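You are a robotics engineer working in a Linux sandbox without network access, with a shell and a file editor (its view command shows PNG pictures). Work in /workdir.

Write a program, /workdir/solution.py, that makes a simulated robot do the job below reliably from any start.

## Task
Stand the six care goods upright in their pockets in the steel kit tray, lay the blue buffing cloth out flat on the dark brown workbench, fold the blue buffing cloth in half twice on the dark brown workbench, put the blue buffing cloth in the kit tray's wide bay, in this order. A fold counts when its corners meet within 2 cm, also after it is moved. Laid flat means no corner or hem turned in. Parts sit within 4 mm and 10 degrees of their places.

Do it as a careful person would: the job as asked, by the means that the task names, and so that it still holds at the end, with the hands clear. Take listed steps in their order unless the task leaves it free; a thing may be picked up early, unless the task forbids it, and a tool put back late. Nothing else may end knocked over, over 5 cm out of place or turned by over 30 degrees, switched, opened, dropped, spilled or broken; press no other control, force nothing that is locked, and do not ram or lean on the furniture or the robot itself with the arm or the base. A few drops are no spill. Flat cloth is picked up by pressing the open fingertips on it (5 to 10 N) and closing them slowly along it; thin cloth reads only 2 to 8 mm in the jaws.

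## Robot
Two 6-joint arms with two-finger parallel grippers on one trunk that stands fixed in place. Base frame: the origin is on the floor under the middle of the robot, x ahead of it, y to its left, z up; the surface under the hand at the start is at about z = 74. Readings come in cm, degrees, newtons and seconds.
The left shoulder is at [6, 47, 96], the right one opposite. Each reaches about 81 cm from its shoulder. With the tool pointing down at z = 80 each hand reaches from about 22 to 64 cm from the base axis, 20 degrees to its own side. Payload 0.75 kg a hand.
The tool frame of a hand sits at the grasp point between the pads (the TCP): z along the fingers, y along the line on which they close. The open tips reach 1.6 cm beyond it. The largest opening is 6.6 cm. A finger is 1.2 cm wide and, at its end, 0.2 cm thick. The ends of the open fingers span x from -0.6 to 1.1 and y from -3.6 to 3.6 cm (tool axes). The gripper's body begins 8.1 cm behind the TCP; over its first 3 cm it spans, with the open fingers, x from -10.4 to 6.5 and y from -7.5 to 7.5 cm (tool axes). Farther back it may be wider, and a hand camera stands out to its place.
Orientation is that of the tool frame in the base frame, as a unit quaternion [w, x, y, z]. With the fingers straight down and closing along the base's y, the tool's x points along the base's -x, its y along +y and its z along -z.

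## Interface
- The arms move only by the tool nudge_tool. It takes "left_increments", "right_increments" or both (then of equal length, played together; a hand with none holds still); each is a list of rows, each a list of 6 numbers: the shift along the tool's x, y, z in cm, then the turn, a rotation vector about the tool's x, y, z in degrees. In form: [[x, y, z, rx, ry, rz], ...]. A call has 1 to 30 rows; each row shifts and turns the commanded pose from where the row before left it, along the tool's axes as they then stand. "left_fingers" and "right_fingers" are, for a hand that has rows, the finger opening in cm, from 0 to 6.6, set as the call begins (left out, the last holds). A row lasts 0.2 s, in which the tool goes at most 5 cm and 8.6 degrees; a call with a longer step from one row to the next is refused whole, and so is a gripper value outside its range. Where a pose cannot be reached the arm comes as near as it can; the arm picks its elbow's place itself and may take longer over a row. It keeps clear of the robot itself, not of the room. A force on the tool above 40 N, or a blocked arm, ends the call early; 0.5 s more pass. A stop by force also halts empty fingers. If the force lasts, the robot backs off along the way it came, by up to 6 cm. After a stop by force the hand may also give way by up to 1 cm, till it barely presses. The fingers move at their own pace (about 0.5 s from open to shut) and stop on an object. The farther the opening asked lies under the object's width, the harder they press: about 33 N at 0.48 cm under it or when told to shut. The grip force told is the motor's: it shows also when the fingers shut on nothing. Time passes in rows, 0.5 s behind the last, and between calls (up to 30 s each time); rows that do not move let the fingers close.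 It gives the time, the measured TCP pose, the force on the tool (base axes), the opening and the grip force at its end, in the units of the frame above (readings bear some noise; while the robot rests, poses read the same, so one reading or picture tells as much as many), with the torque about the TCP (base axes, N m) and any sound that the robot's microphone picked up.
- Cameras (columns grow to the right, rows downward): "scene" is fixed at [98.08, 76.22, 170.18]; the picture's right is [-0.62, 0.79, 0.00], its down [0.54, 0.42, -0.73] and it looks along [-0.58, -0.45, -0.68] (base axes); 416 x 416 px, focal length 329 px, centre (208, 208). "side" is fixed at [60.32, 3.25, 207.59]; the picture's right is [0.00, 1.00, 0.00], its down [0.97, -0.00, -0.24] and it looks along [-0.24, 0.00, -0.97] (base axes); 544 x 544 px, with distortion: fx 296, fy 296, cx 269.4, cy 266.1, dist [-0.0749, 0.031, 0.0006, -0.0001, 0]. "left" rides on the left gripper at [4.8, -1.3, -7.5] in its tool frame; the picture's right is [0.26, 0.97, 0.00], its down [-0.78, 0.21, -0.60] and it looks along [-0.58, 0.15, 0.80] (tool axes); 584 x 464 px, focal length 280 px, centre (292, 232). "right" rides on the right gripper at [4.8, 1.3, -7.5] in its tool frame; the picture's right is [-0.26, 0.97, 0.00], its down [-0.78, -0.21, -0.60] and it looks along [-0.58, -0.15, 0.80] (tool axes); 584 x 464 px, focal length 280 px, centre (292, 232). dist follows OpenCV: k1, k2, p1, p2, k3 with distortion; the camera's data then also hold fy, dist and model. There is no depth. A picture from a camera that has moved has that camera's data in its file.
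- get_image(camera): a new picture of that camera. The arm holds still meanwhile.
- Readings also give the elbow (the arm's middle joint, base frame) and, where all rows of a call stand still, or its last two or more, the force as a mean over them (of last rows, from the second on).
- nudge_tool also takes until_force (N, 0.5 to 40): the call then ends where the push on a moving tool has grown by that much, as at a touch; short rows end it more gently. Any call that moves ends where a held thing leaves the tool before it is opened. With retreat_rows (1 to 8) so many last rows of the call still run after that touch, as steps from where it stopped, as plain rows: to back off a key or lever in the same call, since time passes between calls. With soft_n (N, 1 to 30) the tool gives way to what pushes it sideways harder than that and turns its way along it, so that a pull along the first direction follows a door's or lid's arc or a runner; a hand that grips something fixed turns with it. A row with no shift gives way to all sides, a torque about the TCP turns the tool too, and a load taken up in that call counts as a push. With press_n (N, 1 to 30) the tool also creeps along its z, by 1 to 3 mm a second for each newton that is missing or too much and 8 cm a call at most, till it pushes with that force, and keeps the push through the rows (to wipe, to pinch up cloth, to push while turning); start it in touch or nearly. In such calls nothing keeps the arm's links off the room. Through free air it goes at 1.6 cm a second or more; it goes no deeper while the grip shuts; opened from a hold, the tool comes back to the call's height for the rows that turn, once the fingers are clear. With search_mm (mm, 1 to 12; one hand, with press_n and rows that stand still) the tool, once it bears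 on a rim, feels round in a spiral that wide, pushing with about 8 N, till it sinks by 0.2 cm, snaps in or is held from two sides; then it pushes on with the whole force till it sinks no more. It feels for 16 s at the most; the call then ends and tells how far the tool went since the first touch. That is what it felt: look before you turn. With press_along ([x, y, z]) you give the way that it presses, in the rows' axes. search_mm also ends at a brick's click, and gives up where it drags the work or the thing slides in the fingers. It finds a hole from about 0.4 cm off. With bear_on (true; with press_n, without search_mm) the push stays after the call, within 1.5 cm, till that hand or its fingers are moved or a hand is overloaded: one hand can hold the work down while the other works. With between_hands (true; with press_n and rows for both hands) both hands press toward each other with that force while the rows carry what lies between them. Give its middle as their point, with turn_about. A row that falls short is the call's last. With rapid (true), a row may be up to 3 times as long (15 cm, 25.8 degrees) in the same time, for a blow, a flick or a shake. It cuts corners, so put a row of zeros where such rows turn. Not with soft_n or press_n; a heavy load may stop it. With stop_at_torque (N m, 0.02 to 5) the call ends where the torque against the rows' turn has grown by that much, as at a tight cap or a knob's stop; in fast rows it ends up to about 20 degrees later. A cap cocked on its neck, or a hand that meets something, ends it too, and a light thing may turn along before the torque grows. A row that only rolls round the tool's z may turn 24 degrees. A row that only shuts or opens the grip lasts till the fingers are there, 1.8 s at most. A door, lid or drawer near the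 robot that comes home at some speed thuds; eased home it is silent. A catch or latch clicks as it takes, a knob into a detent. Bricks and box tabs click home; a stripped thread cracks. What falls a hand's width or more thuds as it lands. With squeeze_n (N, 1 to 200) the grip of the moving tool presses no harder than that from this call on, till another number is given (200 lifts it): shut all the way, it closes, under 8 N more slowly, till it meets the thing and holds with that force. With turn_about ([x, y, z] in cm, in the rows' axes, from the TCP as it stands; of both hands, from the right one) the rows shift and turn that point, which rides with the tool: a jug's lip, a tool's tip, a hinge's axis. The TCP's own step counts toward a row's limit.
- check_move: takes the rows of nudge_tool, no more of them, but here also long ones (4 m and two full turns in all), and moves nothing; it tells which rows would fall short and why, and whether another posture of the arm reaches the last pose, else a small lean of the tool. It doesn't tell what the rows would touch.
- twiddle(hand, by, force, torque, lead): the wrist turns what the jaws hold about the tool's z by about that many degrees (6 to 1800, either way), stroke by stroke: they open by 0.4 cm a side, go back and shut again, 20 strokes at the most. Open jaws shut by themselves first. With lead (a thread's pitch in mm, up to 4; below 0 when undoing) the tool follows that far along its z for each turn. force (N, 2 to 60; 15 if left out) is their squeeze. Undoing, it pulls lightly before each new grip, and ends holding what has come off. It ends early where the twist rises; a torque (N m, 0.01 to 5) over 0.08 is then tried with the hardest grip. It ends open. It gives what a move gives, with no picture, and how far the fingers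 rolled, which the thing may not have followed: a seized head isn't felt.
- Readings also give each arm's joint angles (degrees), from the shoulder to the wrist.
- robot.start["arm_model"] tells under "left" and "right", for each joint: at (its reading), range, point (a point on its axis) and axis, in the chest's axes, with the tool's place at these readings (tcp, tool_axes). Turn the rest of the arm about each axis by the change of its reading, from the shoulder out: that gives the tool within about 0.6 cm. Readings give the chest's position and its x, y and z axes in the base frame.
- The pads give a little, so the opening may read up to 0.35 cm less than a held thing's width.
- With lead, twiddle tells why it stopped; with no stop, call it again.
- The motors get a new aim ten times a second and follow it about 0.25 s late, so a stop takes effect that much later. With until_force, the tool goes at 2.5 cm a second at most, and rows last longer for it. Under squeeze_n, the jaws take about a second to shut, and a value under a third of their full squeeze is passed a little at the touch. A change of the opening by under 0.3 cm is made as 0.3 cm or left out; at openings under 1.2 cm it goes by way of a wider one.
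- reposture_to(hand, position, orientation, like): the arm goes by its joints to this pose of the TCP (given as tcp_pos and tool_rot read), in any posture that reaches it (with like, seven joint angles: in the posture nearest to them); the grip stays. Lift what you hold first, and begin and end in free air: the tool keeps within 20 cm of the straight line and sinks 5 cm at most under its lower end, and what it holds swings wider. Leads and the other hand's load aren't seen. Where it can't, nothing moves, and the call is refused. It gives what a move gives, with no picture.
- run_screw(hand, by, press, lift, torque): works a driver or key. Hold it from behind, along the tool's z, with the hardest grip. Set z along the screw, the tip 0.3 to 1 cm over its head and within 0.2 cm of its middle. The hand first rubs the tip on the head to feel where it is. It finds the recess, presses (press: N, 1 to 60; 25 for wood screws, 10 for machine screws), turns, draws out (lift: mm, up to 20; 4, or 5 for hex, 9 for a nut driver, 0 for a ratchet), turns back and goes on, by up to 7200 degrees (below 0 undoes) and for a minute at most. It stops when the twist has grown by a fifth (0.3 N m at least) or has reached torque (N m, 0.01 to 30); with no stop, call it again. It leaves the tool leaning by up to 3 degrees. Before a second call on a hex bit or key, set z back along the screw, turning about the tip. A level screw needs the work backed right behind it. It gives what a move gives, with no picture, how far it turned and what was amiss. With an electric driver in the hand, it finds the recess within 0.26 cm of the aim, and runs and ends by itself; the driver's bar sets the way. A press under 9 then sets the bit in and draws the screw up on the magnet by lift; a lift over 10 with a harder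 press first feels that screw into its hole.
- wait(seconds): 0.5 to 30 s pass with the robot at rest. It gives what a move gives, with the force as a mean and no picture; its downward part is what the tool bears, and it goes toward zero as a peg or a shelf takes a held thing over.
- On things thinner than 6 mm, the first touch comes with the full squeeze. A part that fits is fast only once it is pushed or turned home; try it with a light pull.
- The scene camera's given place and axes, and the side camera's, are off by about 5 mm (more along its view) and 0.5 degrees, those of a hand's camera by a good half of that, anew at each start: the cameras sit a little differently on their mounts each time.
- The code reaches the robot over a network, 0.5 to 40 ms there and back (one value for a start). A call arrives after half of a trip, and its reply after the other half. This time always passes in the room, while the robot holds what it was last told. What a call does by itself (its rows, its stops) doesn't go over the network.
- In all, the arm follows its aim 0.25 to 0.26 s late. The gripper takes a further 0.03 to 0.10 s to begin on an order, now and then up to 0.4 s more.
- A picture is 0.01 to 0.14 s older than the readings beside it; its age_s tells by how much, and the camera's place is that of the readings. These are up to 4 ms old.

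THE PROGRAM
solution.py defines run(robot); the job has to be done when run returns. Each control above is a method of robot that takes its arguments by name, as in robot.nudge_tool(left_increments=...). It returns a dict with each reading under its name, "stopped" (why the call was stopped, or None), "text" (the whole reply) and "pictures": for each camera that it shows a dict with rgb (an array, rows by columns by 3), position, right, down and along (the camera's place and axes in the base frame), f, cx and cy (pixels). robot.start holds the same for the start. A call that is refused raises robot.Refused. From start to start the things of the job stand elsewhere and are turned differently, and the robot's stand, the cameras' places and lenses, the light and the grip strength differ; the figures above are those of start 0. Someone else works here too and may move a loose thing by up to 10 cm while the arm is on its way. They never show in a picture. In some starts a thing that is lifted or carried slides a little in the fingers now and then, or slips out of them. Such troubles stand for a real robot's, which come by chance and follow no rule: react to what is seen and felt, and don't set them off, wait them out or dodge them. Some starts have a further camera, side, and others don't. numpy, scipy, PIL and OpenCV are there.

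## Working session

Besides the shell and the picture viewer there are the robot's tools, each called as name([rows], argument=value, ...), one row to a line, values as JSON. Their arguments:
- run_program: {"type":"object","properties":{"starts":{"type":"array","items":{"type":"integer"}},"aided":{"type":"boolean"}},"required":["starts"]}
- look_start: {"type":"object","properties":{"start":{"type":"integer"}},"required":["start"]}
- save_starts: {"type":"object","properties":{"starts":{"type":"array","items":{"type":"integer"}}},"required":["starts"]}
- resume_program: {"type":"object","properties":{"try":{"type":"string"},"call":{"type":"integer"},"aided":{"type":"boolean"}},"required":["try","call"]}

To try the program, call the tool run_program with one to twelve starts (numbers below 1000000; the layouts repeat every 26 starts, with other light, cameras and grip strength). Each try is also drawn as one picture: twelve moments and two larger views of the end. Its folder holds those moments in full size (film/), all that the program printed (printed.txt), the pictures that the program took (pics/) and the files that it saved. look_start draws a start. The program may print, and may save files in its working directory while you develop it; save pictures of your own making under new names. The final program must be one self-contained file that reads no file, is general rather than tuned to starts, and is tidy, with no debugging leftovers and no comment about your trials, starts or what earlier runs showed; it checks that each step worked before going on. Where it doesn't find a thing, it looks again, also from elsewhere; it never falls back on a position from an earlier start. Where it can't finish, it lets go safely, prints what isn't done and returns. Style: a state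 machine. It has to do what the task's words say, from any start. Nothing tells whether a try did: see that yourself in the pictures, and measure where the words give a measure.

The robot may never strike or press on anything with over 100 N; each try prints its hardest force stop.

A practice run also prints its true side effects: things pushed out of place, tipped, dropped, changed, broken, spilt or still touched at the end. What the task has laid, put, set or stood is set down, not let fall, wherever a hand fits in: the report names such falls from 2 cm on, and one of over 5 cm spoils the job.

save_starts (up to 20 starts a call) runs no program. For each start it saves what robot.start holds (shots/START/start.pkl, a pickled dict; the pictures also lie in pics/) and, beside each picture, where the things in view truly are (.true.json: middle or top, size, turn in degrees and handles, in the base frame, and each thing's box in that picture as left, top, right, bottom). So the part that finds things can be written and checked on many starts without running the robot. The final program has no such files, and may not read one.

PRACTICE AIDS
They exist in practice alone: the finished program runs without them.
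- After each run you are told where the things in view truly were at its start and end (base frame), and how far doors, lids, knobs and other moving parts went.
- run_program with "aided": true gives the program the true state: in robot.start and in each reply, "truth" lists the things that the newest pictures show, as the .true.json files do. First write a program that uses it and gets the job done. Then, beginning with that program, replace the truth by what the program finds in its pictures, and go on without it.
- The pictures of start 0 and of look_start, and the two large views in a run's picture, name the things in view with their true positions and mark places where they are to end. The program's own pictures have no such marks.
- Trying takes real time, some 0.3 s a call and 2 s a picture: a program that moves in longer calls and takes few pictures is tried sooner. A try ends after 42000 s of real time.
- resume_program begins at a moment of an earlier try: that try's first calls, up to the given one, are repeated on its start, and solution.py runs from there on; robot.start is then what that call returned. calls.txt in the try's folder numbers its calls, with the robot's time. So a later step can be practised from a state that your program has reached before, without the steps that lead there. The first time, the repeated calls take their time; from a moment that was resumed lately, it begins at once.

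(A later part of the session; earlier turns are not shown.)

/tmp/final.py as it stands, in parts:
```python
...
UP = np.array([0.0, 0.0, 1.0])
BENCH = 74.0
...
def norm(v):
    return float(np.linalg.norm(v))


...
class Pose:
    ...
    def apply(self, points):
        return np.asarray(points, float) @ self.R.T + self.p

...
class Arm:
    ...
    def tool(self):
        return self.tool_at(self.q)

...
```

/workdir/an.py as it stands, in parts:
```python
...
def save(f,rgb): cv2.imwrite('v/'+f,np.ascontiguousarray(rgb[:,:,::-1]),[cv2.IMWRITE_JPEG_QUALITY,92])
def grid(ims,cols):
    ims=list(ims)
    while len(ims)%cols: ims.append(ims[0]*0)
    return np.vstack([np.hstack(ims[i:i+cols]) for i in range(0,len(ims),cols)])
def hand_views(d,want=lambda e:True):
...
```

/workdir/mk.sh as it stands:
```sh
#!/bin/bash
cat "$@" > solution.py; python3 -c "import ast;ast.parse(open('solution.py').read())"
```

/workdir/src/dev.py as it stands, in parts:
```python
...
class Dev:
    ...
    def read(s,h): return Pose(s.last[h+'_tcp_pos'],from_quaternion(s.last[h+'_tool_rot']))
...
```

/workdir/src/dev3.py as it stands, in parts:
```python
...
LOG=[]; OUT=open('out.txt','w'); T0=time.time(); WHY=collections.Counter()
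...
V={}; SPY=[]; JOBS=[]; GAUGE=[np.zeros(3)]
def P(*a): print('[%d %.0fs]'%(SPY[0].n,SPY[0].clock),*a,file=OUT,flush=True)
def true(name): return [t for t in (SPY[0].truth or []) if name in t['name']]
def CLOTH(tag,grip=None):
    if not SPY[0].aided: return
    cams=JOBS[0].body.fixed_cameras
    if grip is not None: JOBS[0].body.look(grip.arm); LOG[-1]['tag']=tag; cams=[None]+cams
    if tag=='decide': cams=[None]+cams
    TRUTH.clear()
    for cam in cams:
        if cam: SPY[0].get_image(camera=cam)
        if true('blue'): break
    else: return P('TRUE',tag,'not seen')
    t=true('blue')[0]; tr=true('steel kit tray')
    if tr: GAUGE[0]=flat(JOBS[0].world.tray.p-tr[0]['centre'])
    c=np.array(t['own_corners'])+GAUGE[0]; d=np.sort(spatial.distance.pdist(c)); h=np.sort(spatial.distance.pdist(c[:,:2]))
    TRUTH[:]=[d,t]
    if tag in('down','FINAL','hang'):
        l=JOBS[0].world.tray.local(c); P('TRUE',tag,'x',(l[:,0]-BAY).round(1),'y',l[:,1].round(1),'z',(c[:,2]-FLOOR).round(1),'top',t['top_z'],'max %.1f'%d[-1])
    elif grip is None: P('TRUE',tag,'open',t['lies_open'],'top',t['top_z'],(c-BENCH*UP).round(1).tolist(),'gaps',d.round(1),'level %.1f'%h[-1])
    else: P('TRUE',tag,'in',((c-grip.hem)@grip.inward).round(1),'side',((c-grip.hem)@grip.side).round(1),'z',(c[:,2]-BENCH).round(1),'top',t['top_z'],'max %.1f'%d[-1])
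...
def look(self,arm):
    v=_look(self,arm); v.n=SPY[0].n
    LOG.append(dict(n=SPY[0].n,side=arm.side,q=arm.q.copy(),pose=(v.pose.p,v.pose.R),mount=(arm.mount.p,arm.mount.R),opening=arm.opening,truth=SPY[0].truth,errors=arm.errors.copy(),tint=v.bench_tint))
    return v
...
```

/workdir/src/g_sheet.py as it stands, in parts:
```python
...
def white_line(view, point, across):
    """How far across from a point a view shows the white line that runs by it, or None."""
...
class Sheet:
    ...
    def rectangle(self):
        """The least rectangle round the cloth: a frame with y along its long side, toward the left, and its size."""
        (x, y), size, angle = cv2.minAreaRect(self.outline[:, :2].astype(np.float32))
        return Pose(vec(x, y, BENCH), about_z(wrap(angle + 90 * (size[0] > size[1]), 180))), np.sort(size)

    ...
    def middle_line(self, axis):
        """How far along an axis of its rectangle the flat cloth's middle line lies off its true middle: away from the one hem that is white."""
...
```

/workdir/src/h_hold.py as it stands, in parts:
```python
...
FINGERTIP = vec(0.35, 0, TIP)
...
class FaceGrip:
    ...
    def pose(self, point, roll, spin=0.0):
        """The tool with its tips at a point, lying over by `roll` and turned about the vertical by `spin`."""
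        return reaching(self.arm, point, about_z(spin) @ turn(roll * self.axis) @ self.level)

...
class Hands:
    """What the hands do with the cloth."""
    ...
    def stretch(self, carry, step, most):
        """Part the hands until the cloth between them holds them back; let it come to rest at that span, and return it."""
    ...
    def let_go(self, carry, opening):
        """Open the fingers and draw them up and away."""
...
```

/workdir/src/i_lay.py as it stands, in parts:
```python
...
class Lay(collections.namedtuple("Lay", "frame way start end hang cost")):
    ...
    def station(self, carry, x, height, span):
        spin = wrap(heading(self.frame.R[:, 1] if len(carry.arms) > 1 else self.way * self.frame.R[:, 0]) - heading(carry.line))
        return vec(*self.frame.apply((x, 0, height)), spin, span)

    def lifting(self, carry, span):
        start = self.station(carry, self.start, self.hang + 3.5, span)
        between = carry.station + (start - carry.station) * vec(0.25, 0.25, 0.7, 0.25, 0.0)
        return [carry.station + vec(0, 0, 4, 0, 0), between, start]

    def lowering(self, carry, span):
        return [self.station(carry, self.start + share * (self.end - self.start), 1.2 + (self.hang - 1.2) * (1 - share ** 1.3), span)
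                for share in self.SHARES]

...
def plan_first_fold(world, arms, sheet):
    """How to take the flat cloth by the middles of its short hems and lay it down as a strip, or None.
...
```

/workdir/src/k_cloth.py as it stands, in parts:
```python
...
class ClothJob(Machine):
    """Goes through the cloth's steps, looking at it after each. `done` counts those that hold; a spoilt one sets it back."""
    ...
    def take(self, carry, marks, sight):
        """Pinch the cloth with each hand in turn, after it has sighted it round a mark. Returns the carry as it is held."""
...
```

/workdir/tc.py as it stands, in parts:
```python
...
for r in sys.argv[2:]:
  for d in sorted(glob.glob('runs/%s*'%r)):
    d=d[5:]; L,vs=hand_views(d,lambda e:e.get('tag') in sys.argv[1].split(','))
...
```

View /workdir/v/a.jpg

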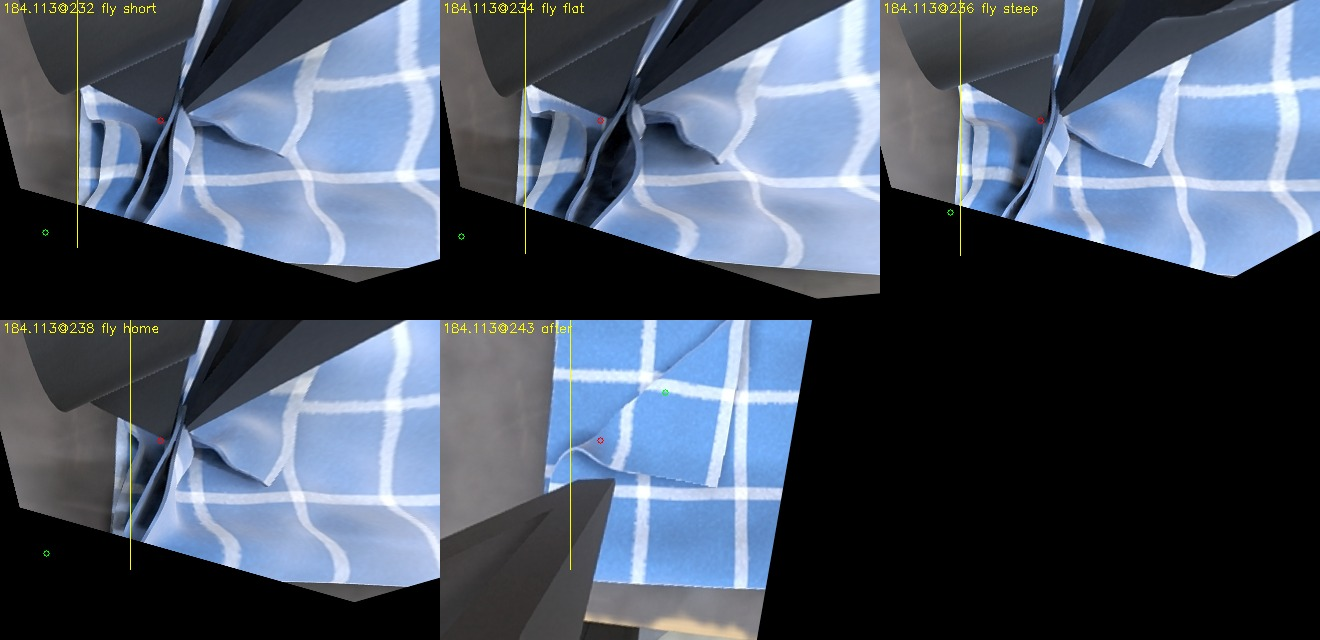

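```bash
cd /workdir && cat f1s.py | head -30; python3 f1s.py 179 180 181 182 183 2>&1 | tail -50; grep -n "def travel" -A32 src/c_arm.py; grep -n "def rise" -A14 src/c_arm.py; grep -n "def viewpoints" -A22 src/c_arm.py
```

```text
import sys,glob,re,numpy as np
from numpy import array
for r in sys.argv[1:]:
  for d in sorted(glob.glob('runs/%s_*'%r)):
    c=None; pend=None
    for l in open(d+'/out.txt',errors='ignore'):
        m=re.match(r'\[(\d+) .*TRUE (decide|groomed) open (\S+) top (\S+) (\[\[.*\]\])',l)
        if m:
            new=np.array(eval(m[5]))
            if pend and 0.42<float(m[3])<0.6:
                n,yaw,way,c0,pin=pend; ax=np.array([np.cos(np.radians(yaw)),np.sin(np.radians(yaw)),0]); o=np.argsort(-c0[:,1]); txt=''
                for name,pair,sg in(('L',o[:2],1),('R',o[2:],-1)):
                    t,b=sorted(pair,key=lambda i:way*c0[i,0]); e=new[b]-new[t]
                    txt+=' | %s b%d %.1f t%d %.1f > side %4.1f end %4.1f z %.1f %.1f gap %.1f'%(name,b,c0[b,2],t,c0[t,2],-way*e@ax,sg*e@np.cross((0,0,1),ax),new[b,2],new[t,2],np.linalg.norm(e))
                print('%-8s %4s %2d'%(d[5:].replace('start',''),n,way),txt,pin)
            pend=None; c=new
        m=re.match(r'\[(\d+) \d+s\] FOLD1 (.*) lay \[.*?\] (\S+) (\S+) cost',l)
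        if m and c is not None: pend=(m[1],float(m[3]),int(float(m[4])),c,[(y,int(k)) for _,y,k in eval(m[2])])
        if 'TROUBLE' in l: pend=None
179_38    227 -1  | L b1 0.1 t0 0.1 > side -3.3 end -1.3 z 0.1 0.1 gap 3.6 | R b2 0.1 t3 0.6 > side -4.6 end  1.5 z 0.1 0.7 gap 4.9 [(-91, 0), (89, 0)]
179_38    298 -1  | L b1 0.1 t0 0.4 > side -5.2 end  0.3 z 0.2 0.1 gap 5.2 | R b2 0.1 t3 0.7 > side -3.4 end -0.1 z 0.1 0.7 gap 3.5 [(-94, 0), (86, 0)]
179_38    371 -1  | L b1 0.1 t0 0.1 > side -3.6 end  0.2 z 0.2 0.1 gap 3.6 | R b2 0.1 t3 0.4 > side -3.3 end  0.2 z 0.1 0.3 gap 3.3 [(-94, 0), (86, 0)]
179_38    594 -1  | L b1 0.1 t0 0.6 > side -4.1 end -1.8 z 0.7 0.3 gap 4.5 | R b2 0.1 t3 1.0 > side -3.5 end  0.6 z 0.6 0.9 gap 3.6 [(-89, 0), (91, 0)]
179_44    720 -1  | L b3 0.4 t2 0.1 > side -1.3 end -0.5 z 0.8 0.1 gap 1.5 | R b0 0.1 t1 0.8 > side -0.1 end  0.3 z 0.1 0.9 gap 0.9 [(-88, 0), (92, 0)]
179_49    254 -1  | L b0 0.1 t1 0.1 > side -0.1 end  0.2 z 0.1 0.2 gap 0.2 | R b3 0.4 t2 0.2 > side -0.5 end  0.2 z 0.1 0.7 gap 0.8 [(-97, 0), (83, 0)]
180_28    848 -1  | L b1 0.7 t0 0.1 > side -1.7 end -2.0 z 0.1 0.8 gap 2.7 | R b2 0.2 t3 1.4 > side  2.8 end  0.7 z 0.1 1.5 gap 3.2 [(-88, 0), (92, 0)]
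180_28   1240 -1  | L b0 0.3 t1 0.1 > side  1.0 end  2.8 z 0.1 0.3 gap 2.9 | R b3 0.1 t2 0.1 > side  1.6 end -1.7 z 1.0 1.4 gap 2.4 [(-90, 0), (90, 0)]
180_30    790 -1  | L b2 0.2 t3 0.1 > side  2.6 end  0.1 z 0.5 0.5 gap 2.6 | R b1 1.5 t0 0.1 > side  0.3 end -1.7 z 0.1 0.2 gap 1.7 [(-59, 0), (121, 10)]
180_32   1020 -1  | L b1 0.1 t0 1.3 > side -1.5 end  0.5 z 0.3 1.2 gap 1.8 | R b2 0.8 t3 1.3 > side  1.1 end  0.4 z 0.3 2.6 gap 2.6 [(-63, 0), (117, 0)]
180_32   1095 -1  | L b1 0.1 t0 0.7 > side  2.8 end -0.7 z 0.2 1.7 gap 3.3 | R b2 0.3 t3 0.5 > side  0.9 end  4.0 z 0.4 0.6 gap 4.1 [(-72, 0), (108, 0)]
180_32   1364 -1  | L b0 0.1 t1 0.8 > side  3.1 end -0.4 z 0.7 0.9 gap 3.1 | R b3 0.1 t2 0.1 > side -1.9 end  0.6 z 1.4 0.9 gap 2.1 [(-82, 0), (98, 0)]
180_39   1126 -1  | L b1 1.4 t0 1.0 > side -0.4 end -1.4 z 0.1 1.0 gap 1.7 | R b2 0.1 t3 1.6 > side  0.5 end  0.9 z 0.1 1.9 gap 2.1 [(-73, 0), (107, 0)]
182_102   515  1  | L b0 0.3 t1 0.1 > side -0.5 end  0.9 z 0.1 0.1 gap 1.0 | R b3 0.1 t2 0.1 > side -0.4 end -1.7 z 0.1 0.3 gap 1.8 [(-73, -5), (107, 0)]
182_102   989  1  | L b2 0.1 t3 0.1 > side  1.7 end -0.1 z 0.1 0.4 gap 1.7 | R b1 1.4 t0 0.4 > side -0.6 end -1.2 z 0.5 1.3 gap 1.6 [(-78, 0), (102, 0)]
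182_102  1106  1  | L b2 1.1 t3 0.6 > side  1.2 end  0.2 z 0.6 0.9 gap 1.3 | R b1 1.5 t0 0.5 > side -1.0 end -3.3 z 1.0 0.8 gap 3.5 [(-79, 0), (101, 0)]
182_102  1255  1  | L b2 0.1 t3 0.4 > side  1.2 end -0.1 z 0.9 0.8 gap 1.2 | R b1 1.5 t0 1.0 > side  2.1 end -1.0 z 0.1 1.5 gap 2.7 [(-80, 0), (100, 0)]
182_89    838 -1  | L b2 1.5 t3 1.2 > side  1.2 end  0.5 z 0.2 1.7 gap 2.0 | R b1 0.3 t0 0.4 > side -1.1 end  0.5 z 0.1 0.9 gap 1.4 [(-79, 0), (101, 0)]
182_92    692 -1  | L b0 0.3 t1 0.2 > side  3.0 end -0.2 z 0.3 0.4 gap 3.0 | R b3 1.2 t2 0.1 > side -0.3 end  1.0 z 0.1 0.4 gap 1.1 [(-93, -5), (87, 0)]
182_92   1225 -1  | L b0 0.1 t1 1.4 > side  0.4 end  1.1 z 0.8 1.6 gap 1.4 | R b3 1.3 t2 0.1 > side -1.1 end -0.3 z 0.1 0.9 gap 1.4 [(-79, 0), (101, 0)]
182_96    581 -1  | L b0 0.1 t1 0.4 > side -0.8 end  0.8 z 0.1 0.4 gap 1.2 | R b3 1.5 t2 0.2 > side -1.9 end -1.6 z 0.1 0.7 gap 2.6 [(-94, 0), (86, 0)]
183_109   392  1  | L b0 0.8 t1 0.4 > side  0.7 end  0.3 z 0.1 0.6 gap 0.9 | R b3 0.8 t2 0.1 > side -3.1 end -2.9 z 0.2 0.1 gap 4.3 [(-95, 0), (85, 0)]
183_113   185 -1  | L b0 0.2 t1 0.2 > side  2.7 end -0.5 z 0.2 0.3 gap 2.7 | R b3 0.3 t2 0.1 > side -1.2 end  0.9 z 0.1 0.1 gap 1.5 [(-89, 0), (91, 0)]
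183_116   289  1  | L b2 0.1 t3 0.6 > side  0.6 end  0.4 z 0.1 0.6 gap 0.9 | R b1 0.1 t0 0.5 > side -1.0 end -0.1 z 0.6 0.8 gap 1.0 [(-88, 0), (92, 0)]
278:    def travel(self, arm, q, clear=87.0, fingers=None):
279-        """Swing the arm by its joints to q, raising it on the way so that the gripper stays above `clear`."""
280-        if q is None:
281-            raise Trouble("the %s hand cannot go there" % arm.side)
282-        lowest = lambda joints: arm.tool_at(joints).apply(GRIPPER)[:, 2].min()
283-        clear = min(clear, lowest(arm.goal) - 0.3, lowest(q) - 0.3)
284-        for raised in (0, 6, 12, 18, 26, 36):
285-            middle = (arm.goal + q) / 2 - vec(0, raised, 0, 0, 0, 0)
286-            path = arm.sweep(middle) + arm.sweep(q, middle) if raised else arm.sweep(q)
287-            if min(lowest(joints) for joints in path) >= clear:
288-                break
289-        self.follow({arm: path}, fingers)
290-
291-    def park(self, arm):
292-        """Take the hand up and out to its own side."""
293-        pose = Pose(vec(24, 66 * arm.sign, 106), pointing_down(45 * arm.sign))
294-        if norm(arm.tool.p - pose.p) > 5:
295-            self.rise(arm)
296-            self.travel(arm, arm.joints_for(pose, np.zeros(6)))
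297-
298-    def rise(self, arm, clear=85.0):
299-        """Lift the hand straight up until the whole gripper is above `clear`."""
300-        tool = arm.tool_at(arm.goal)
301-        lacking = clear - tool.apply(GRIPPER)[:, 2].min()
302-        if lacking > 0.5:
303-            joints = arm.line([tool.shifted(lacking * UP)], 2.5) or arm.sweep(arm.goal - vec(0, lacking * 1.2, 0, 0, 0, 0))
304-            self.follow({arm: joints}, free=False)
305-
306-    def settle(self, arms, tolerance, tries=4):
307-        """Work against friction until each tool is within `tolerance` of its goal."""
308-        for _ in range(tries):
309-            rows = {}
310-            for arm in arms:
298:    def rise(self, arm, clear=85.0):
299-        """Lift the hand straight up until the whole gripper is above `clear`."""
300-        tool = arm.tool_at(arm.goal)
301-        lacking = clear - tool.apply(GRIPPER)[:, 2].min()
302-        if lacking > 0.5:
303-            joints = arm.line([tool.shifted(lacking * UP)], 2.5) or arm.sweep(arm.goal - vec(0, lacking * 1.2, 0, 0, 0, 0))
304-            self.follow({arm: joints}, free=False)
305-
306-    def settle(self, arms, tolerance, tries=4):
307-        """Work against friction until each tool is within `tolerance` of its goal."""
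308-        for _ in range(tries):
309-            rows = {}
310-            for arm in arms:
311-                miss = arm.goal - arm.q
312-                if norm(arm.tool.apply([0, 0, 3]) - arm.tool_at(arm.goal).apply([0, 0, 3])) > tolerance:
113:    def viewpoints(self, point, distances, clear=85.0):
114-        """Joints at which the camera looks at a point from behind the fingers, the nearest and steepest first."""
115-        outward = heading(point - self.shoulder)
116-        for distance, yaw, lean in itertools.product(distances, (0, -50, 50, -100, 100), (0, 12, 24, -15)):
117-            R = pointing_down(outward + yaw, lean)
118-            tool = Pose(point - R @ self.mount.apply(distance * unit((0, -0.28, 1))), R)
119-            q = self.joints_for(tool, np.zeros(6))
120-            if q is not None and tool.apply(GRIPPER)[:, 2].min() > clear and tool.p[0] > 22:
121-                yield q
122-
123-    # sag and friction
124-
125-    def loads(self, q):
126-        """Rough gravity torque on each joint."""
127-        tool, points, axes = self.model.chain(q)
128-        masses = ((0.8, (points[1] + points[2]) / 2, 1), (0.6, (points[2] + points[4]) / 2, 2),
129-                  (0.9, points[4] + (tool.p - points[4]) * 0.42 - tool.R[:, 0], 5))
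130-        torque = np.zeros(6)
131-        for mass, centre, last in masses:
132-            lever = np.cross(centre - points[:last + 1], UP)
133-            torque[:last + 1] -= 0.0981 * mass * (lever * axes[:last + 1]).sum(1)
134-        return torque
135-
```

```bash
cd /workdir; ls exp
```

```text
c1.py
c2.py
c3.py
c4.py
c5.py
c6.py
c7.py
c8.py
c9.py
cx.py
d1.py
d2.py
d3.py
d4.py
d5.py
d6.py
d7.py
d8.py
d9.py
e2.py
e3.py
e4.py
e5.py
e6.py
e7.py
e8.py
e9.py
f1.py
f2.py
f3.py
f4.py
f5.py
f6.py
f7.py
f8.py
f9.py
fly.py
g1.py
g_hold_old.py
h1.py
h2.py
h3.py
k1.py
p1.py
p2.py
pat.py
q1.py
q2.py
q3.py
r1.py
r2.py
r3.py
r4.py
r5.py
r6.py
s1.py
t1.py
t2.py
u1.py
v1.py
w1.py
x1.py
```

```bash
cd /workdir && cat > exp/f1lab.py <<'EOF'

def corners_now():
    for cam in JOBS[0].body.fixed_cameras:
        SPY[0].get_image(camera=cam)
        if true('blue'): return np.array(true('blue')[0]['own_corners'])
def fold_once(self):
    middles, carry, lay = plan_first_fold(self.world, self.arms, self.sheet)
    hands, body = self.hands, self.body
    across=self.sheet.rectangle()[0].R[:,0]; mid=self.sheet.middle_line(0)
    def see(arm,tag): body.look(arm); LOG[-1].update(tag=tag,across=across,mid=mid,way=lay.way)
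    _press,_pinch=Hands.press,Hands.pinch
    def press(s,pinch,*a): _press(s,pinch,*a); see(pinch.arm,'pressed')
    def pinch(s,p,*a): r=_pinch(s,p,*a); see(p.arm,'pinched'); return r
    Hands.press,Hands.pinch=press,pinch
    global SPREAD
    SPREAD=V.get('spread',4.0)
    c0=corners_now(); o=np.argsort(-c0[:,1]); ax=lay.frame.R[:,0]
    def report(tag):
        c=corners_now(); txt=''
        for name,pair,sg in(('L',o[:2],1),('R',o[2:],-1)):
            t,b=sorted(pair,key=lambda i:lay.way*c0[i,0]); e=c[b]-c[t]
            txt+=' | %s side %4.1f end %4.1f dz %4.1f z %.1f %.1f gap %.1f'%(name,-lay.way*e@ax,sg*e@np.cross(UP,ax),-e[2],c[b,2]-BENCH,c[t,2]-BENCH,norm(e))
        P('LAB %-5s'%tag,txt,'top',true('blue')[0]['top_z'])
    carry = self.take(carry, middles, functools.partial(hands.sight_line, aside=-V['aside'] * lay.way))
    hands.carry(carry, lay.lifting(carry, carry.station[4]))
    span = hands.stretch(carry, 1.2, carry.station[4] + 2.5)
    report('hang')
    hands.carry(carry, lay.lowering(carry, span), 2.0)
    report('low')
    hands.let_go(carry, 3.0)
    report('free')
    for arm in self.arms: see(arm,'laid')
    raise SystemExit
ClothJob.fold_once=fold_once
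_main=main
def main(robot):
    try: _main(robot)
    except SystemExit: pass
EOF
printf 'aside=-0.98\naside=0\naside=0.98\naside=-0.5' > variants.txt; ./mk.sh src/[a-k]_*.py src/dev3.py exp/f1lab.py; ls runs/183_start113/ck_* runs/183_start116/ck_* runs/179_start49/ck_* runs/179_start38/ck_*| tr '\n' ' '; grep -h "KEPT fold_once" runs/183_start11[36]/out.txt
```

```text
runs/179_start38/ck_123.pkz runs/179_start38/ck_157.pkz runs/179_start38/ck_178.pkz runs/179_start38/ck_217.pkz runs/179_start38/ck_227.pkz runs/179_start38/ck_253.pkz runs/179_start38/ck_288.pkz runs/179_start38/ck_298.pkz runs/179_start38/ck_326.pkz runs/179_start38/ck_361.pkz runs/179_start38/ck_371.pkz runs/179_start38/ck_40.pkz runs/179_start38/ck_400.pkz runs/179_start38/ck_436.pkz runs/179_start38/ck_462.pkz runs/179_start38/ck_502.pkz runs/179_start38/ck_545.pkz runs/179_start38/ck_584.pkz runs/179_start38/ck_594.pkz runs/179_start38/ck_622.pkz runs/179_start38/ck_657.pkz runs/179_start38/ck_66.pkz runs/179_start38/ck_677.pkz runs/179_start38/ck_689.pkz runs/179_start38/ck_709.pkz runs/179_start38/ck_724.pkz runs/179_start38/ck_767.pkz runs/179_start38/ck_806.pkz runs/179_start38/ck_88.pkz runs/179_start49/ck_114.pkz runs/179_start49/ck_157.pkz runs/179_start49/ck_192.pkz runs/179_start49/ck_205.pkz runs/179_start49/ck_218.pkz runs/179_start49/ck_231.pkz runs/179_start49/ck_244.pkz runs/179_start49/ck_254.pkz runs/179_start49/ck_279.pkz runs/179_start49/ck_306.pkz runs/179_start49/ck_353.pkz runs/179_start49/ck_376.pkz runs/179_start49/ck_417.pkz runs/179_start49/ck_42.pkz runs/179_start49/ck_453.pkz runs/179_start49/ck_474.pkz runs/179_start49/ck_511.pkz runs/179_start49/ck_548.pkz runs/179_start49/ck_571.pkz runs/179_start49/ck_613.pkz runs/179_start49/ck_651.pkz runs/179_start49/ck_66.pkz runs/179_start49/ck_700.pkz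 runs/179_start49/ck_737.pkz runs/179_start49/ck_756.pkz runs/179_start49/ck_777.pkz runs/179_start49/ck_788.pkz runs/179_start49/ck_808.pkz runs/179_start49/ck_89.pkz runs/183_start113/ck_126.pkz runs/183_start113/ck_167.pkz runs/183_start113/ck_185.pkz runs/183_start113/ck_212.pkz runs/183_start113/ck_248.pkz runs/183_start113/ck_294.pkz runs/183_start113/ck_333.pkz runs/183_start113/ck_374.pkz runs/183_start113/ck_392.pkz runs/183_start113/ck_40.pkz runs/183_start113/ck_435.pkz runs/183_start113/ck_470.pkz runs/183_start113/ck_508.pkz runs/183_start113/ck_526.pkz runs/183_start113/ck_567.pkz runs/183_start113/ck_606.pkz runs/183_start113/ck_63.pkz runs/183_start113/ck_637.pkz runs/183_start113/ck_659.pkz runs/183_start113/ck_673.pkz runs/183_start113/ck_716.pkz runs/183_start113/ck_738.pkz runs/183_start113/ck_85.pkz runs/183_start116/ck_125.pkz runs/183_start116/ck_147.pkz runs/183_start116/ck_193.pkz runs/183_start116/ck_229.pkz runs/183_start116/ck_271.pkz runs/183_start116/ck_289.pkz runs/183_start116/ck_318.pkz runs/183_start116/ck_353.pkz runs/183_start116/ck_394.pkz runs/183_start116/ck_40.pkz runs/183_start116/ck_432.pkz runs/183_start116/ck_471.pkz runs/183_start116/ck_488.pkz runs/183_start116/ck_511.pkz runs/183_start116/ck_549.pkz runs/183_start116/ck_571.pkz runs/183_start116/ck_612.pkz runs/183_start116/ck_65.pkz runs/183_start116/ck_88.pkz [185 341s] KEPT fold_once
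[289 523s] KEPT fold_once
```

resume_program(try="183_start113", call=185, aided=true)

```text
start 113: the program ran to its end; ended at 383 s after 31 calls; force stops 0; side effects: none; picture: runs/185_start113/film.png
truly, at the start (base frame, cm): steel kit tray middle [37.7, 30.6, 75.4], turned -90.0 degrees; polish bottle middle [58.1, 51.8, 78.4], turned -51.0 degrees; wax jar middle [66.2, 19.2, 76.0], turned 170.0 degrees; buffing bar middle [59.6, 37.8, 77.1], turned -96.0 degrees; buffing bar middle [75.8, 47.4, 77.1], turned 123.0 degrees; scouring block middle [58.9, 43.6, 76.3], turned 135.0 degrees; hand brush middle [54.4, 17.9, 76.5], turned -58.0 degrees; blue buffing cloth middle [44.3, -0.5, 76.3], its own corners [[46.8, -5.8, 74.1], [55.5, -4.8, 74.1], [48.4, -5.8, 78.7], [31.8, 4.2, 74.1]], 21% lying open; dark brown workbench top [60.0, -20.5, 74.0], turned -90.0 degrees; kit tray's wide bay top [37.6, 27.1, 74.4], turned -90.0 degrees
truly, at the end (base frame, cm): steel kit tray middle [37.7, 30.6, 75.4], turned -90.0 degrees; polish bottle middle [58.1, 51.8, 78.4], turned -51.0 degrees; wax jar middle [66.2, 19.2, 76.0], turned 170.0 degrees; buffing bar middle [59.6, 37.8, 77.1], turned -96.0 degrees; buffing bar middle [75.8, 47.4, 77.1], turned 123.0 degrees; scouring block middle [58.9, 43.6, 76.3], turned 135.0 degrees; hand brush middle [54.4, 17.9, 76.5], turned -58.0 degrees; blue buffing cloth middle [35.8, -23.3, 74.3], its own corners [[38.8, -3.1, 74.1], [42.4, -2.9, 74.3], [46.1, -42.4, 74.1], [42.6, -42.5, 74.1]], 56% lying open; dark brown workbench top [60.0, -20.5, 74.0], turned -90.0 degrees; kit tray's wide bay top [37.6, 27.1, 74.4], turned -90.0 degrees; polishing cloth middle [59.3, -58.2, 74.1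], its own corners [[50.4, -51.0, 74.2], [52.1, -66.6, 74.1], [67.8, -65.2, 74.1], [66.1, -49.6, 74.1]], 100% lying open
```

```bash
cd /workdir; cut -c1-220 runs/185_*/out.txt
```

```text
[185 341s] REVIVED /workdir/runs/183_start113/ck_185.pkz 0.06 fold_once
[185 341s] VARIANT aside=-0.98
[185 341s] KEPT fold_once
[185 341s]   phase 3.7,1.3
[185 341s]   phase 1.0,4.0
[185 341s]   way -1 roll 35
[185 341s]   phase 3.7,1.3
[188 345s]   offset [ 0.01 -0.04] misfit 2.3 cloth 342
[188 345s]   line 0.61 at 0.35
[188 345s]   phase 3.7,1.3
[191 349s]   pressed left lean 0.0 [-0.1  0.1  0. ] F 7.1
[193 350s]   aside [-0.14 -0.04] 0.02
[194 351s]   pinched left 0.29 [-0.13 -0.07]
[197 356s]   offset [0.09 0.  ] misfit 3.5 cloth 352
[197 356s]   line 0.71 at 0.22
[197 356s]   phase 3.7,1.3
[199 360s]   pressed right lean 0.0 [-0.3 -0.2 -0.1] F 8.3
[201 366s]   aside [-0.16 -0.21] -0.1
[202 367s]   pinched right 0.29 [ 0.06 -0.  ]
[204 371s]   span 35.1 lag 0.01
[205 372s]   span 35.9 lag 0.34
[206 372s]   span 36.5 lag 1.02
[209 375s] LAB hang   | L side -3.0 end  0.7 dz -2.0 z 6.1 4.1 gap 3.7 | R side  0.2 end -0.3 dz -2.8 z 5.9 3.1 gap 2.8 top 93.3
[211 379s] LAB low    | L side -3.6 end  0.2 dz  0.1 z 0.2 0.3 gap 3.6 | R side -3.5 end -0.3 dz -0.0 z 0.1 0.1 gap 3.5 top 76.7
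[214 383s] LAB free   | L side -3.6 end  0.2 dz  0.2 z 0.1 0.3 gap 3.6 | R side -3.5 end -0.3 dz -0.0 z 0.1 0.1 gap 3.5 top 75.6
[216 383s] real 571.2289485931396
```

resume_program(try="183_start113", call=185, aided=true)

```text
start 113: the program ran to its end; ended at 378 s after 31 calls; force stops 0; side effects: none; picture: runs/186_start113/film.png
truly, at the start (base frame, cm): steel kit tray middle [37.7, 30.6, 75.4], turned -90.0 degrees; polish bottle middle [58.1, 51.8, 78.4], turned -51.0 degrees; wax jar middle [66.2, 19.2, 76.0], turned 170.0 degrees; buffing bar middle [59.6, 37.8, 77.1], turned -96.0 degrees; buffing bar middle [75.8, 47.4, 77.1], turned 123.0 degrees; scouring block middle [58.9, 43.6, 76.3], turned 135.0 degrees; hand brush middle [54.4, 17.9, 76.5], turned -58.0 degrees; blue buffing cloth middle [44.3, -0.5, 76.3], its own corners [[46.8, -5.8, 74.1], [55.5, -4.8, 74.1], [48.4, -5.8, 78.7], [31.8, 4.2, 74.1]], 21% lying open; dark brown workbench top [60.0, -20.5, 74.0], turned -90.0 degrees; kit tray's wide bay top [37.6, 27.1, 74.4], turned -90.0 degrees
truly, at the end (base frame, cm): steel kit tray middle [37.7, 30.6, 75.4], turned -90.0 degrees; polish bottle middle [58.1, 51.8, 78.4], turned -51.0 degrees; wax jar middle [66.2, 19.2, 76.0], turned 170.0 degrees; buffing bar middle [59.6, 37.8, 77.1], turned -96.0 degrees; buffing bar middle [75.8, 47.4, 77.1], turned 123.0 degrees; scouring block middle [58.9, 43.6, 76.3], turned 135.0 degrees; hand brush middle [54.4, 17.9, 76.5], turned -58.0 degrees; blue buffing cloth middle [35.5, -23.8, 74.3], its own corners [[40.0, -3.4, 74.1], [40.6, -3.7, 74.4], [44.0, -43.1, 74.2], [43.5, -42.9, 74.1]], 50% lying open; dark brown workbench top [60.0, -20.5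, 74.0], turned -90.0 degrees; kit tray's wide bay top [37.6, 27.1, 74.4], turned -90.0 degrees; polishing cloth middle [59.3, -58.2, 74.1], its own corners [[50.4, -51.0, 74.2], [52.1, -66.6, 74.1], [67.8, -65.2, 74.1], [66.1, -49.6, 74.1]], 100% lying open
```

resume_program(try="183_start113", call=185, aided=true)

```text
start 113: the program ran to its end; ended at 383 s after 31 calls; force stops 0; side effects: none; picture: runs/187_start113/film.png
truly, at the start (base frame, cm): steel kit tray middle [37.7, 30.6, 75.4], turned -90.0 degrees; polish bottle middle [58.1, 51.8, 78.4], turned -51.0 degrees; wax jar middle [66.2, 19.2, 76.0], turned 170.0 degrees; buffing bar middle [59.6, 37.8, 77.1], turned -96.0 degrees; buffing bar middle [75.8, 47.4, 77.1], turned 123.0 degrees; scouring block middle [58.9, 43.6, 76.3], turned 135.0 degrees; hand brush middle [54.4, 17.9, 76.5], turned -58.0 degrees; blue buffing cloth middle [44.3, -0.5, 76.3], its own corners [[46.8, -5.8, 74.1], [55.5, -4.8, 74.1], [48.4, -5.8, 78.7], [31.8, 4.2, 74.1]], 21% lying open; dark brown workbench top [60.0, -20.5, 74.0], turned -90.0 degrees; kit tray's wide bay top [37.6, 27.1, 74.4], turned -90.0 degrees
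truly, at the end (base frame, cm): steel kit tray middle [37.7, 30.6, 75.4], turned -90.0 degrees; polish bottle middle [58.1, 51.8, 78.4], turned -51.0 degrees; wax jar middle [66.2, 19.2, 76.0], turned 170.0 degrees; buffing bar middle [59.6, 37.8, 77.1], turned -96.0 degrees; buffing bar middle [75.8, 47.4, 77.1], turned 123.0 degrees; scouring block middle [58.9, 43.6, 76.3], turned 135.0 degrees; hand brush middle [54.4, 17.9, 76.5], turned -58.0 degrees; blue buffing cloth middle [35.7, -23.5, 74.3], its own corners [[41.2, -3.2, 74.2], [38.3, -3.4, 74.6], [44.5, -42.4, 74.1], [43.7, -42.9, 74.1]], 50% lying open; dark brown workbench top [60.0, -20.5, 74.0], turned -90.0 degrees; kit tray's wide bay top [37.6, 27.1, 74.4], turned -90.0 degrees; polishing cloth middle [59.3, -58.2, 74.1], its own corners [[50.4, -51.0, 74.2], [52.1, -66.6, 74.1], [67.8, -65.2, 74.1], [66.1, -49.6, 74.1]], 100% lying open
```

```bash
cd /workdir; grep -h "VARIANT\|LAB\|pinched\|pressed\|aside\|real\|span" runs/18[67]_*/out.txt | cut -c1-200
cat > pv.py <<'EOF'
exec(open('sh.py').read())
ims=[]
for r in sys.argv[1:]:
  for d in sorted(glob.glob('runs/%s*'%r)):
    d=d[5:]; L,vs=hand_views(d,lambda e:e.get('tag','') in os.environ.get('T','pressed,pinched').split(','))
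    for v in vs:
        im=cv2.resize((255*(v.rgb[40:400,92:492]/255.)**0.8).astype(np.uint8),None,fx=0.9,fy=0.9)
        cv2.putText(im,'%s@%d %s %s way %d'%(d.replace('_start','.'),v.n,v.e['side'],v.e['tag'],v.e['way']),(2,12),0,0.42,(255,255,0)); ims.append(im)
save('a.jpg',grid(ims,4))
EOF
python3 pv.py 185_ 186_ 187_
```

```text
[185 341s] VARIANT aside=0
[191 349s]   pressed left lean 0.0 [-0.1  0.1  0. ] F 8.4
[193 350s]   aside [-0.07  0.02] 0.03
[194 351s]   pinched left 0.23 [-0.12 -0.05]
[199 359s]   pressed right lean 0.0 [-0.2 -0.2 -0.1] F 7.6
[201 361s]   aside [-0.07 -0.17] -0.09
[202 362s]   pinched right 0.23 [-0.01  0.02]
[204 366s]   span 35.0 lag 0.10
[205 367s]   span 35.7 lag 0.66
[206 368s]   span 36.1 lag 1.45
[209 370s] LAB hang   | L side -4.0 end  1.4 dz  0.9 z 4.9 5.8 gap 4.3 | R side -0.3 end -0.4 dz  0.4 z 5.0 5.4 gap 0.6 top 93.5
[211 374s] LAB low    | L side -0.6 end  0.5 dz  0.3 z 0.1 0.4 gap 0.8 | R side -0.6 end -0.4 dz  0.1 z 0.1 0.2 gap 0.7 top 76.9
[214 378s] LAB free   | L side -0.6 end  0.4 dz  0.3 z 0.1 0.4 gap 0.7 | R side -0.5 end -0.3 dz  0.1 z 0.1 0.2 gap 0.5 top 75.9
[216 378s] real 114.13997220993042
[185 341s] VARIANT aside=0.98
[191 349s]   pressed left lean 0.0 [-0.1  0.1  0. ] F 8.1
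[193 350s]   aside [0.07 0.01] 0.04
[194 351s]   pinched left 0.26 [-0.02  0.02]
[199 359s]   pressed right lean 0.0 [-0.2 -0.1 -0.1] F 8.7
[201 366s]   aside [-0.21 -0.13] -0.08
[202 367s]   pinched right 0.29 [0.15 0.12]
[204 370s]   span 34.9 lag -0.01
[205 371s]   span 35.7 lag 0.39
[206 372s]   span 36.1 lag 1.20
[209 374s] LAB hang   | L side -3.1 end  1.7 dz  3.5 z 3.5 7.0 gap 5.0 | R side -0.6 end  0.3 dz -0.0 z 4.6 4.6 gap 0.7 top 93.2
[211 379s] LAB low    | L side  2.8 end  0.0 dz  0.5 z 0.1 0.6 gap 2.9 | R side -0.8 end  0.3 dz -0.0 z 0.1 0.1 gap 0.9 top 76.5
[214 382s] LAB free   | L side  2.9 end -0.1 dz  0.4 z 0.2 0.6 gap 2.9 | R side -0.8 end  0.4 dz -0.0 z 0.1 0.1 gap 0.9 top 76.0
[216 382s] real 121.06590390205383
```

View /workdir/v/a.jpg

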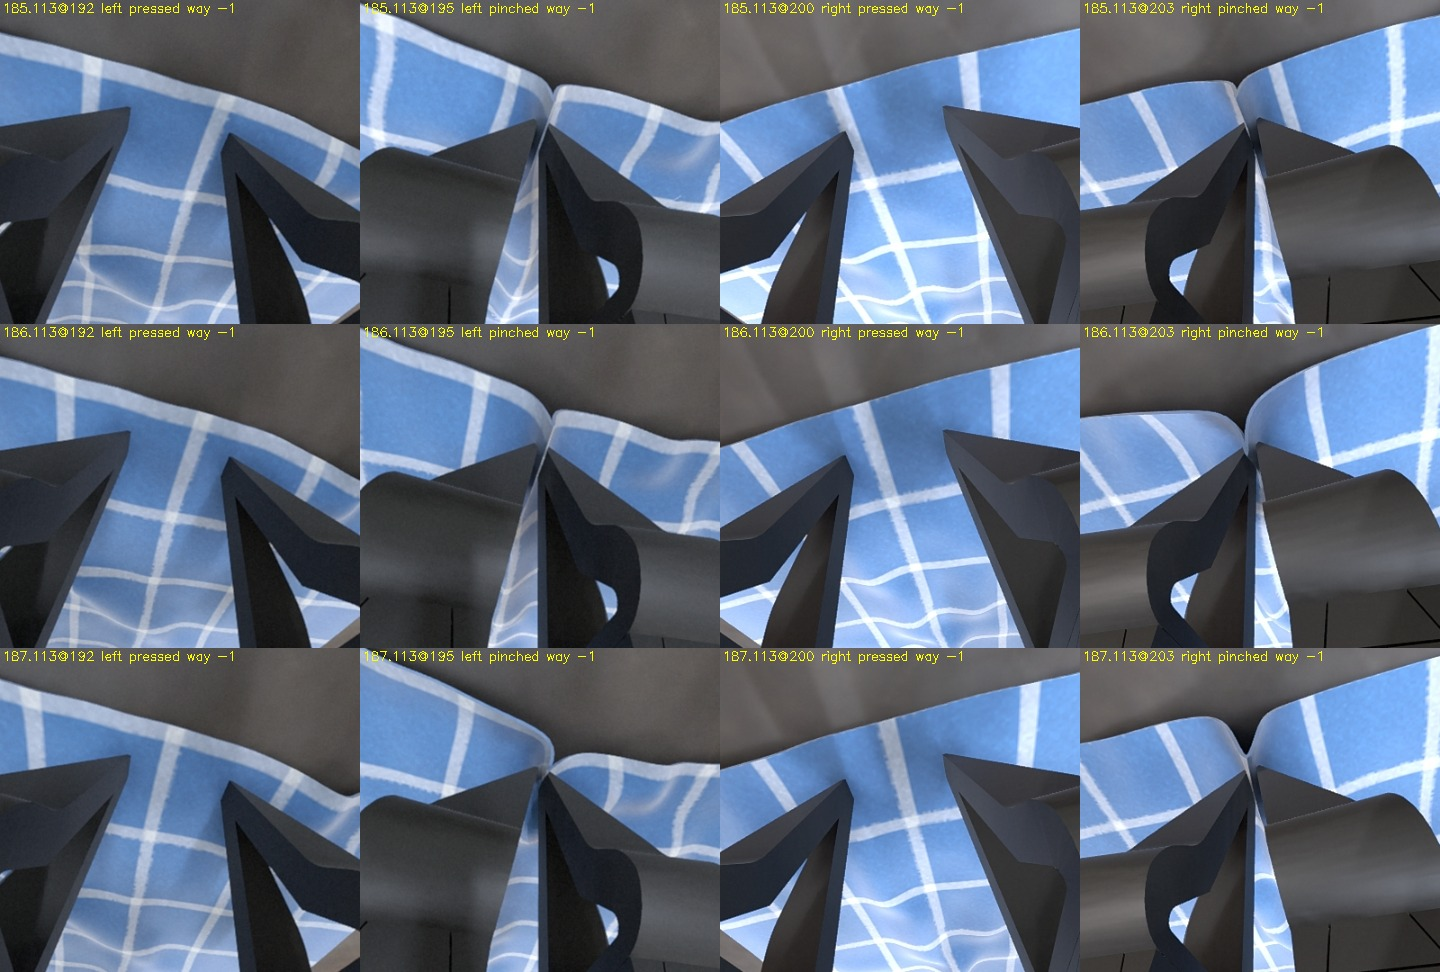

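```bash
cd /workdir && cat > pm.py <<'EOF'
exec(open('sh.py').read())
for r in sys.argv[1:]:
  for d in sorted(glob.glob('runs/%s*'%r)):
    d=d[5:]; L,vs=hand_views(d,lambda e:e.get('tag','') in ('pressed','pinched'))
    for v in vs:
        e=v.e; tip=v.tool.apply(FINGERTIP); ac=e['across']
        if e['tag']=='pressed':
            o=[]
            for h in (0,0.15):
                x=white_line(v,tip-(0.2+h)*UP,ac); o.append(-(x-e['mid'])*-e['way'])
            print(d,e['side'],'tip z %.2f'%(tip[2]-BENCH),'true aside',np.round(o,2),'cam side',np.round((v.pose.p-tip)@ac*-e['way'],1),'mid',e['mid']*-e['way'])
EOF
python3 pm.py 185_ 186_ 187_; grep -h "line \|pressed\|aside\|FOLD1\|pinched" runs/183_start1{09,13,16}/out.txt | grep -A8 FOLD1 | cut -c1-120
```

```text
185_start113 left tip z 0.25 true aside [-0.94 -0.99] cam side -1.1 mid 0.4
185_start113 right tip z 0.14 true aside [ 2.67 -1.49] cam side -1.3 mid 0.4
186_start113 left tip z 0.25 true aside [-0.08 -0.11] cam side -1.1 mid 0.4
186_start113 right tip z 0.13 true aside [-0.34 -0.37] cam side -1.3 mid 0.4
187_start113 left tip z 0.25 true aside [0.99 0.98] cam side -1.1 mid 0.4
187_start113 right tip z 0.14 true aside [0.58 0.57] cam side -1.3 mid 0.4
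[392 977s] FOLD1 [(array([45.63,  9.34]), -95, 0.0), (array([ 42.64, -25.7 ]), 85, 0.0)] lay [ 41.5 -28. ] 6 1 cost 6.2
[394 981s]   line 0.63 at -0.45
[400 987s]   pressed left lean 0.0 [ 0.  -0.   0.1] F 12.5
[401 993s]   aside [ 0.28 -0.12] 0.11
[402 994s]   pinched left 0.26 [ 0.   -0.11]
[404 999s]   line 0.62 at -0.06
[406 1002s]   pressed right lean 0.0 [-0.1 -0.2  0.2] F 14.4
[407 1003s]   aside [0.01 0.02] 0.17
[408 1005s]   pinched right 0.26 [ 0.07 -0.01]
--
[185 341s] FOLD1 [(array([36.68,  8.2 ]), -89, 0.0), (array([ 37.88, -26.71]), 91, 0.0)] lay [ 35.5 -23.5] 6 -1 cost 1.6
[187 344s]   line 0.61 at 0.31
[189 348s]   pressed left lean 0.0 [-0.   0.2  0. ] F 8.7
[190 350s]   aside [0.05 0.04] 0.03
[191 351s]   pinched left 0.23 [-0.06  0.03]
[193 355s]   line 0.76 at 0.23
[195 359s]   pressed right lean 0.0 [-0.3 -0.1 -0.1] F 9.8
[196 361s]   aside [-0.19 -0.14] -0.11
[197 362s]   pinched right 0.2 [-0.13 -0.  ]
--
[289 523s] FOLD1 [(array([40.71,  5.17]), -88, 0.0), (array([ 41.94, -30.18]), 92, 0.0)] lay [ 40. -28.] 0 1 cost 7.8
[291 526s]   line 0.62 at 0.25
[293 530s]   pressed left lean 0.0 [-0.1  0.1  0.1] F 7.8
[294 536s]   aside [0.02 0.03] 0.07
[295 537s]   pinched left 0.28 [-0.1   0.08]
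[297 541s]   line 0.65 at 0.53
[301 546s]   pressed right lean 0.0 [-0.  -0.1  0.1] F 14.4
[302 552s]   aside [ 0.2  -0.02] 0.09
[303 554s]   pinched right 0.2 [0.03 0.03]
```

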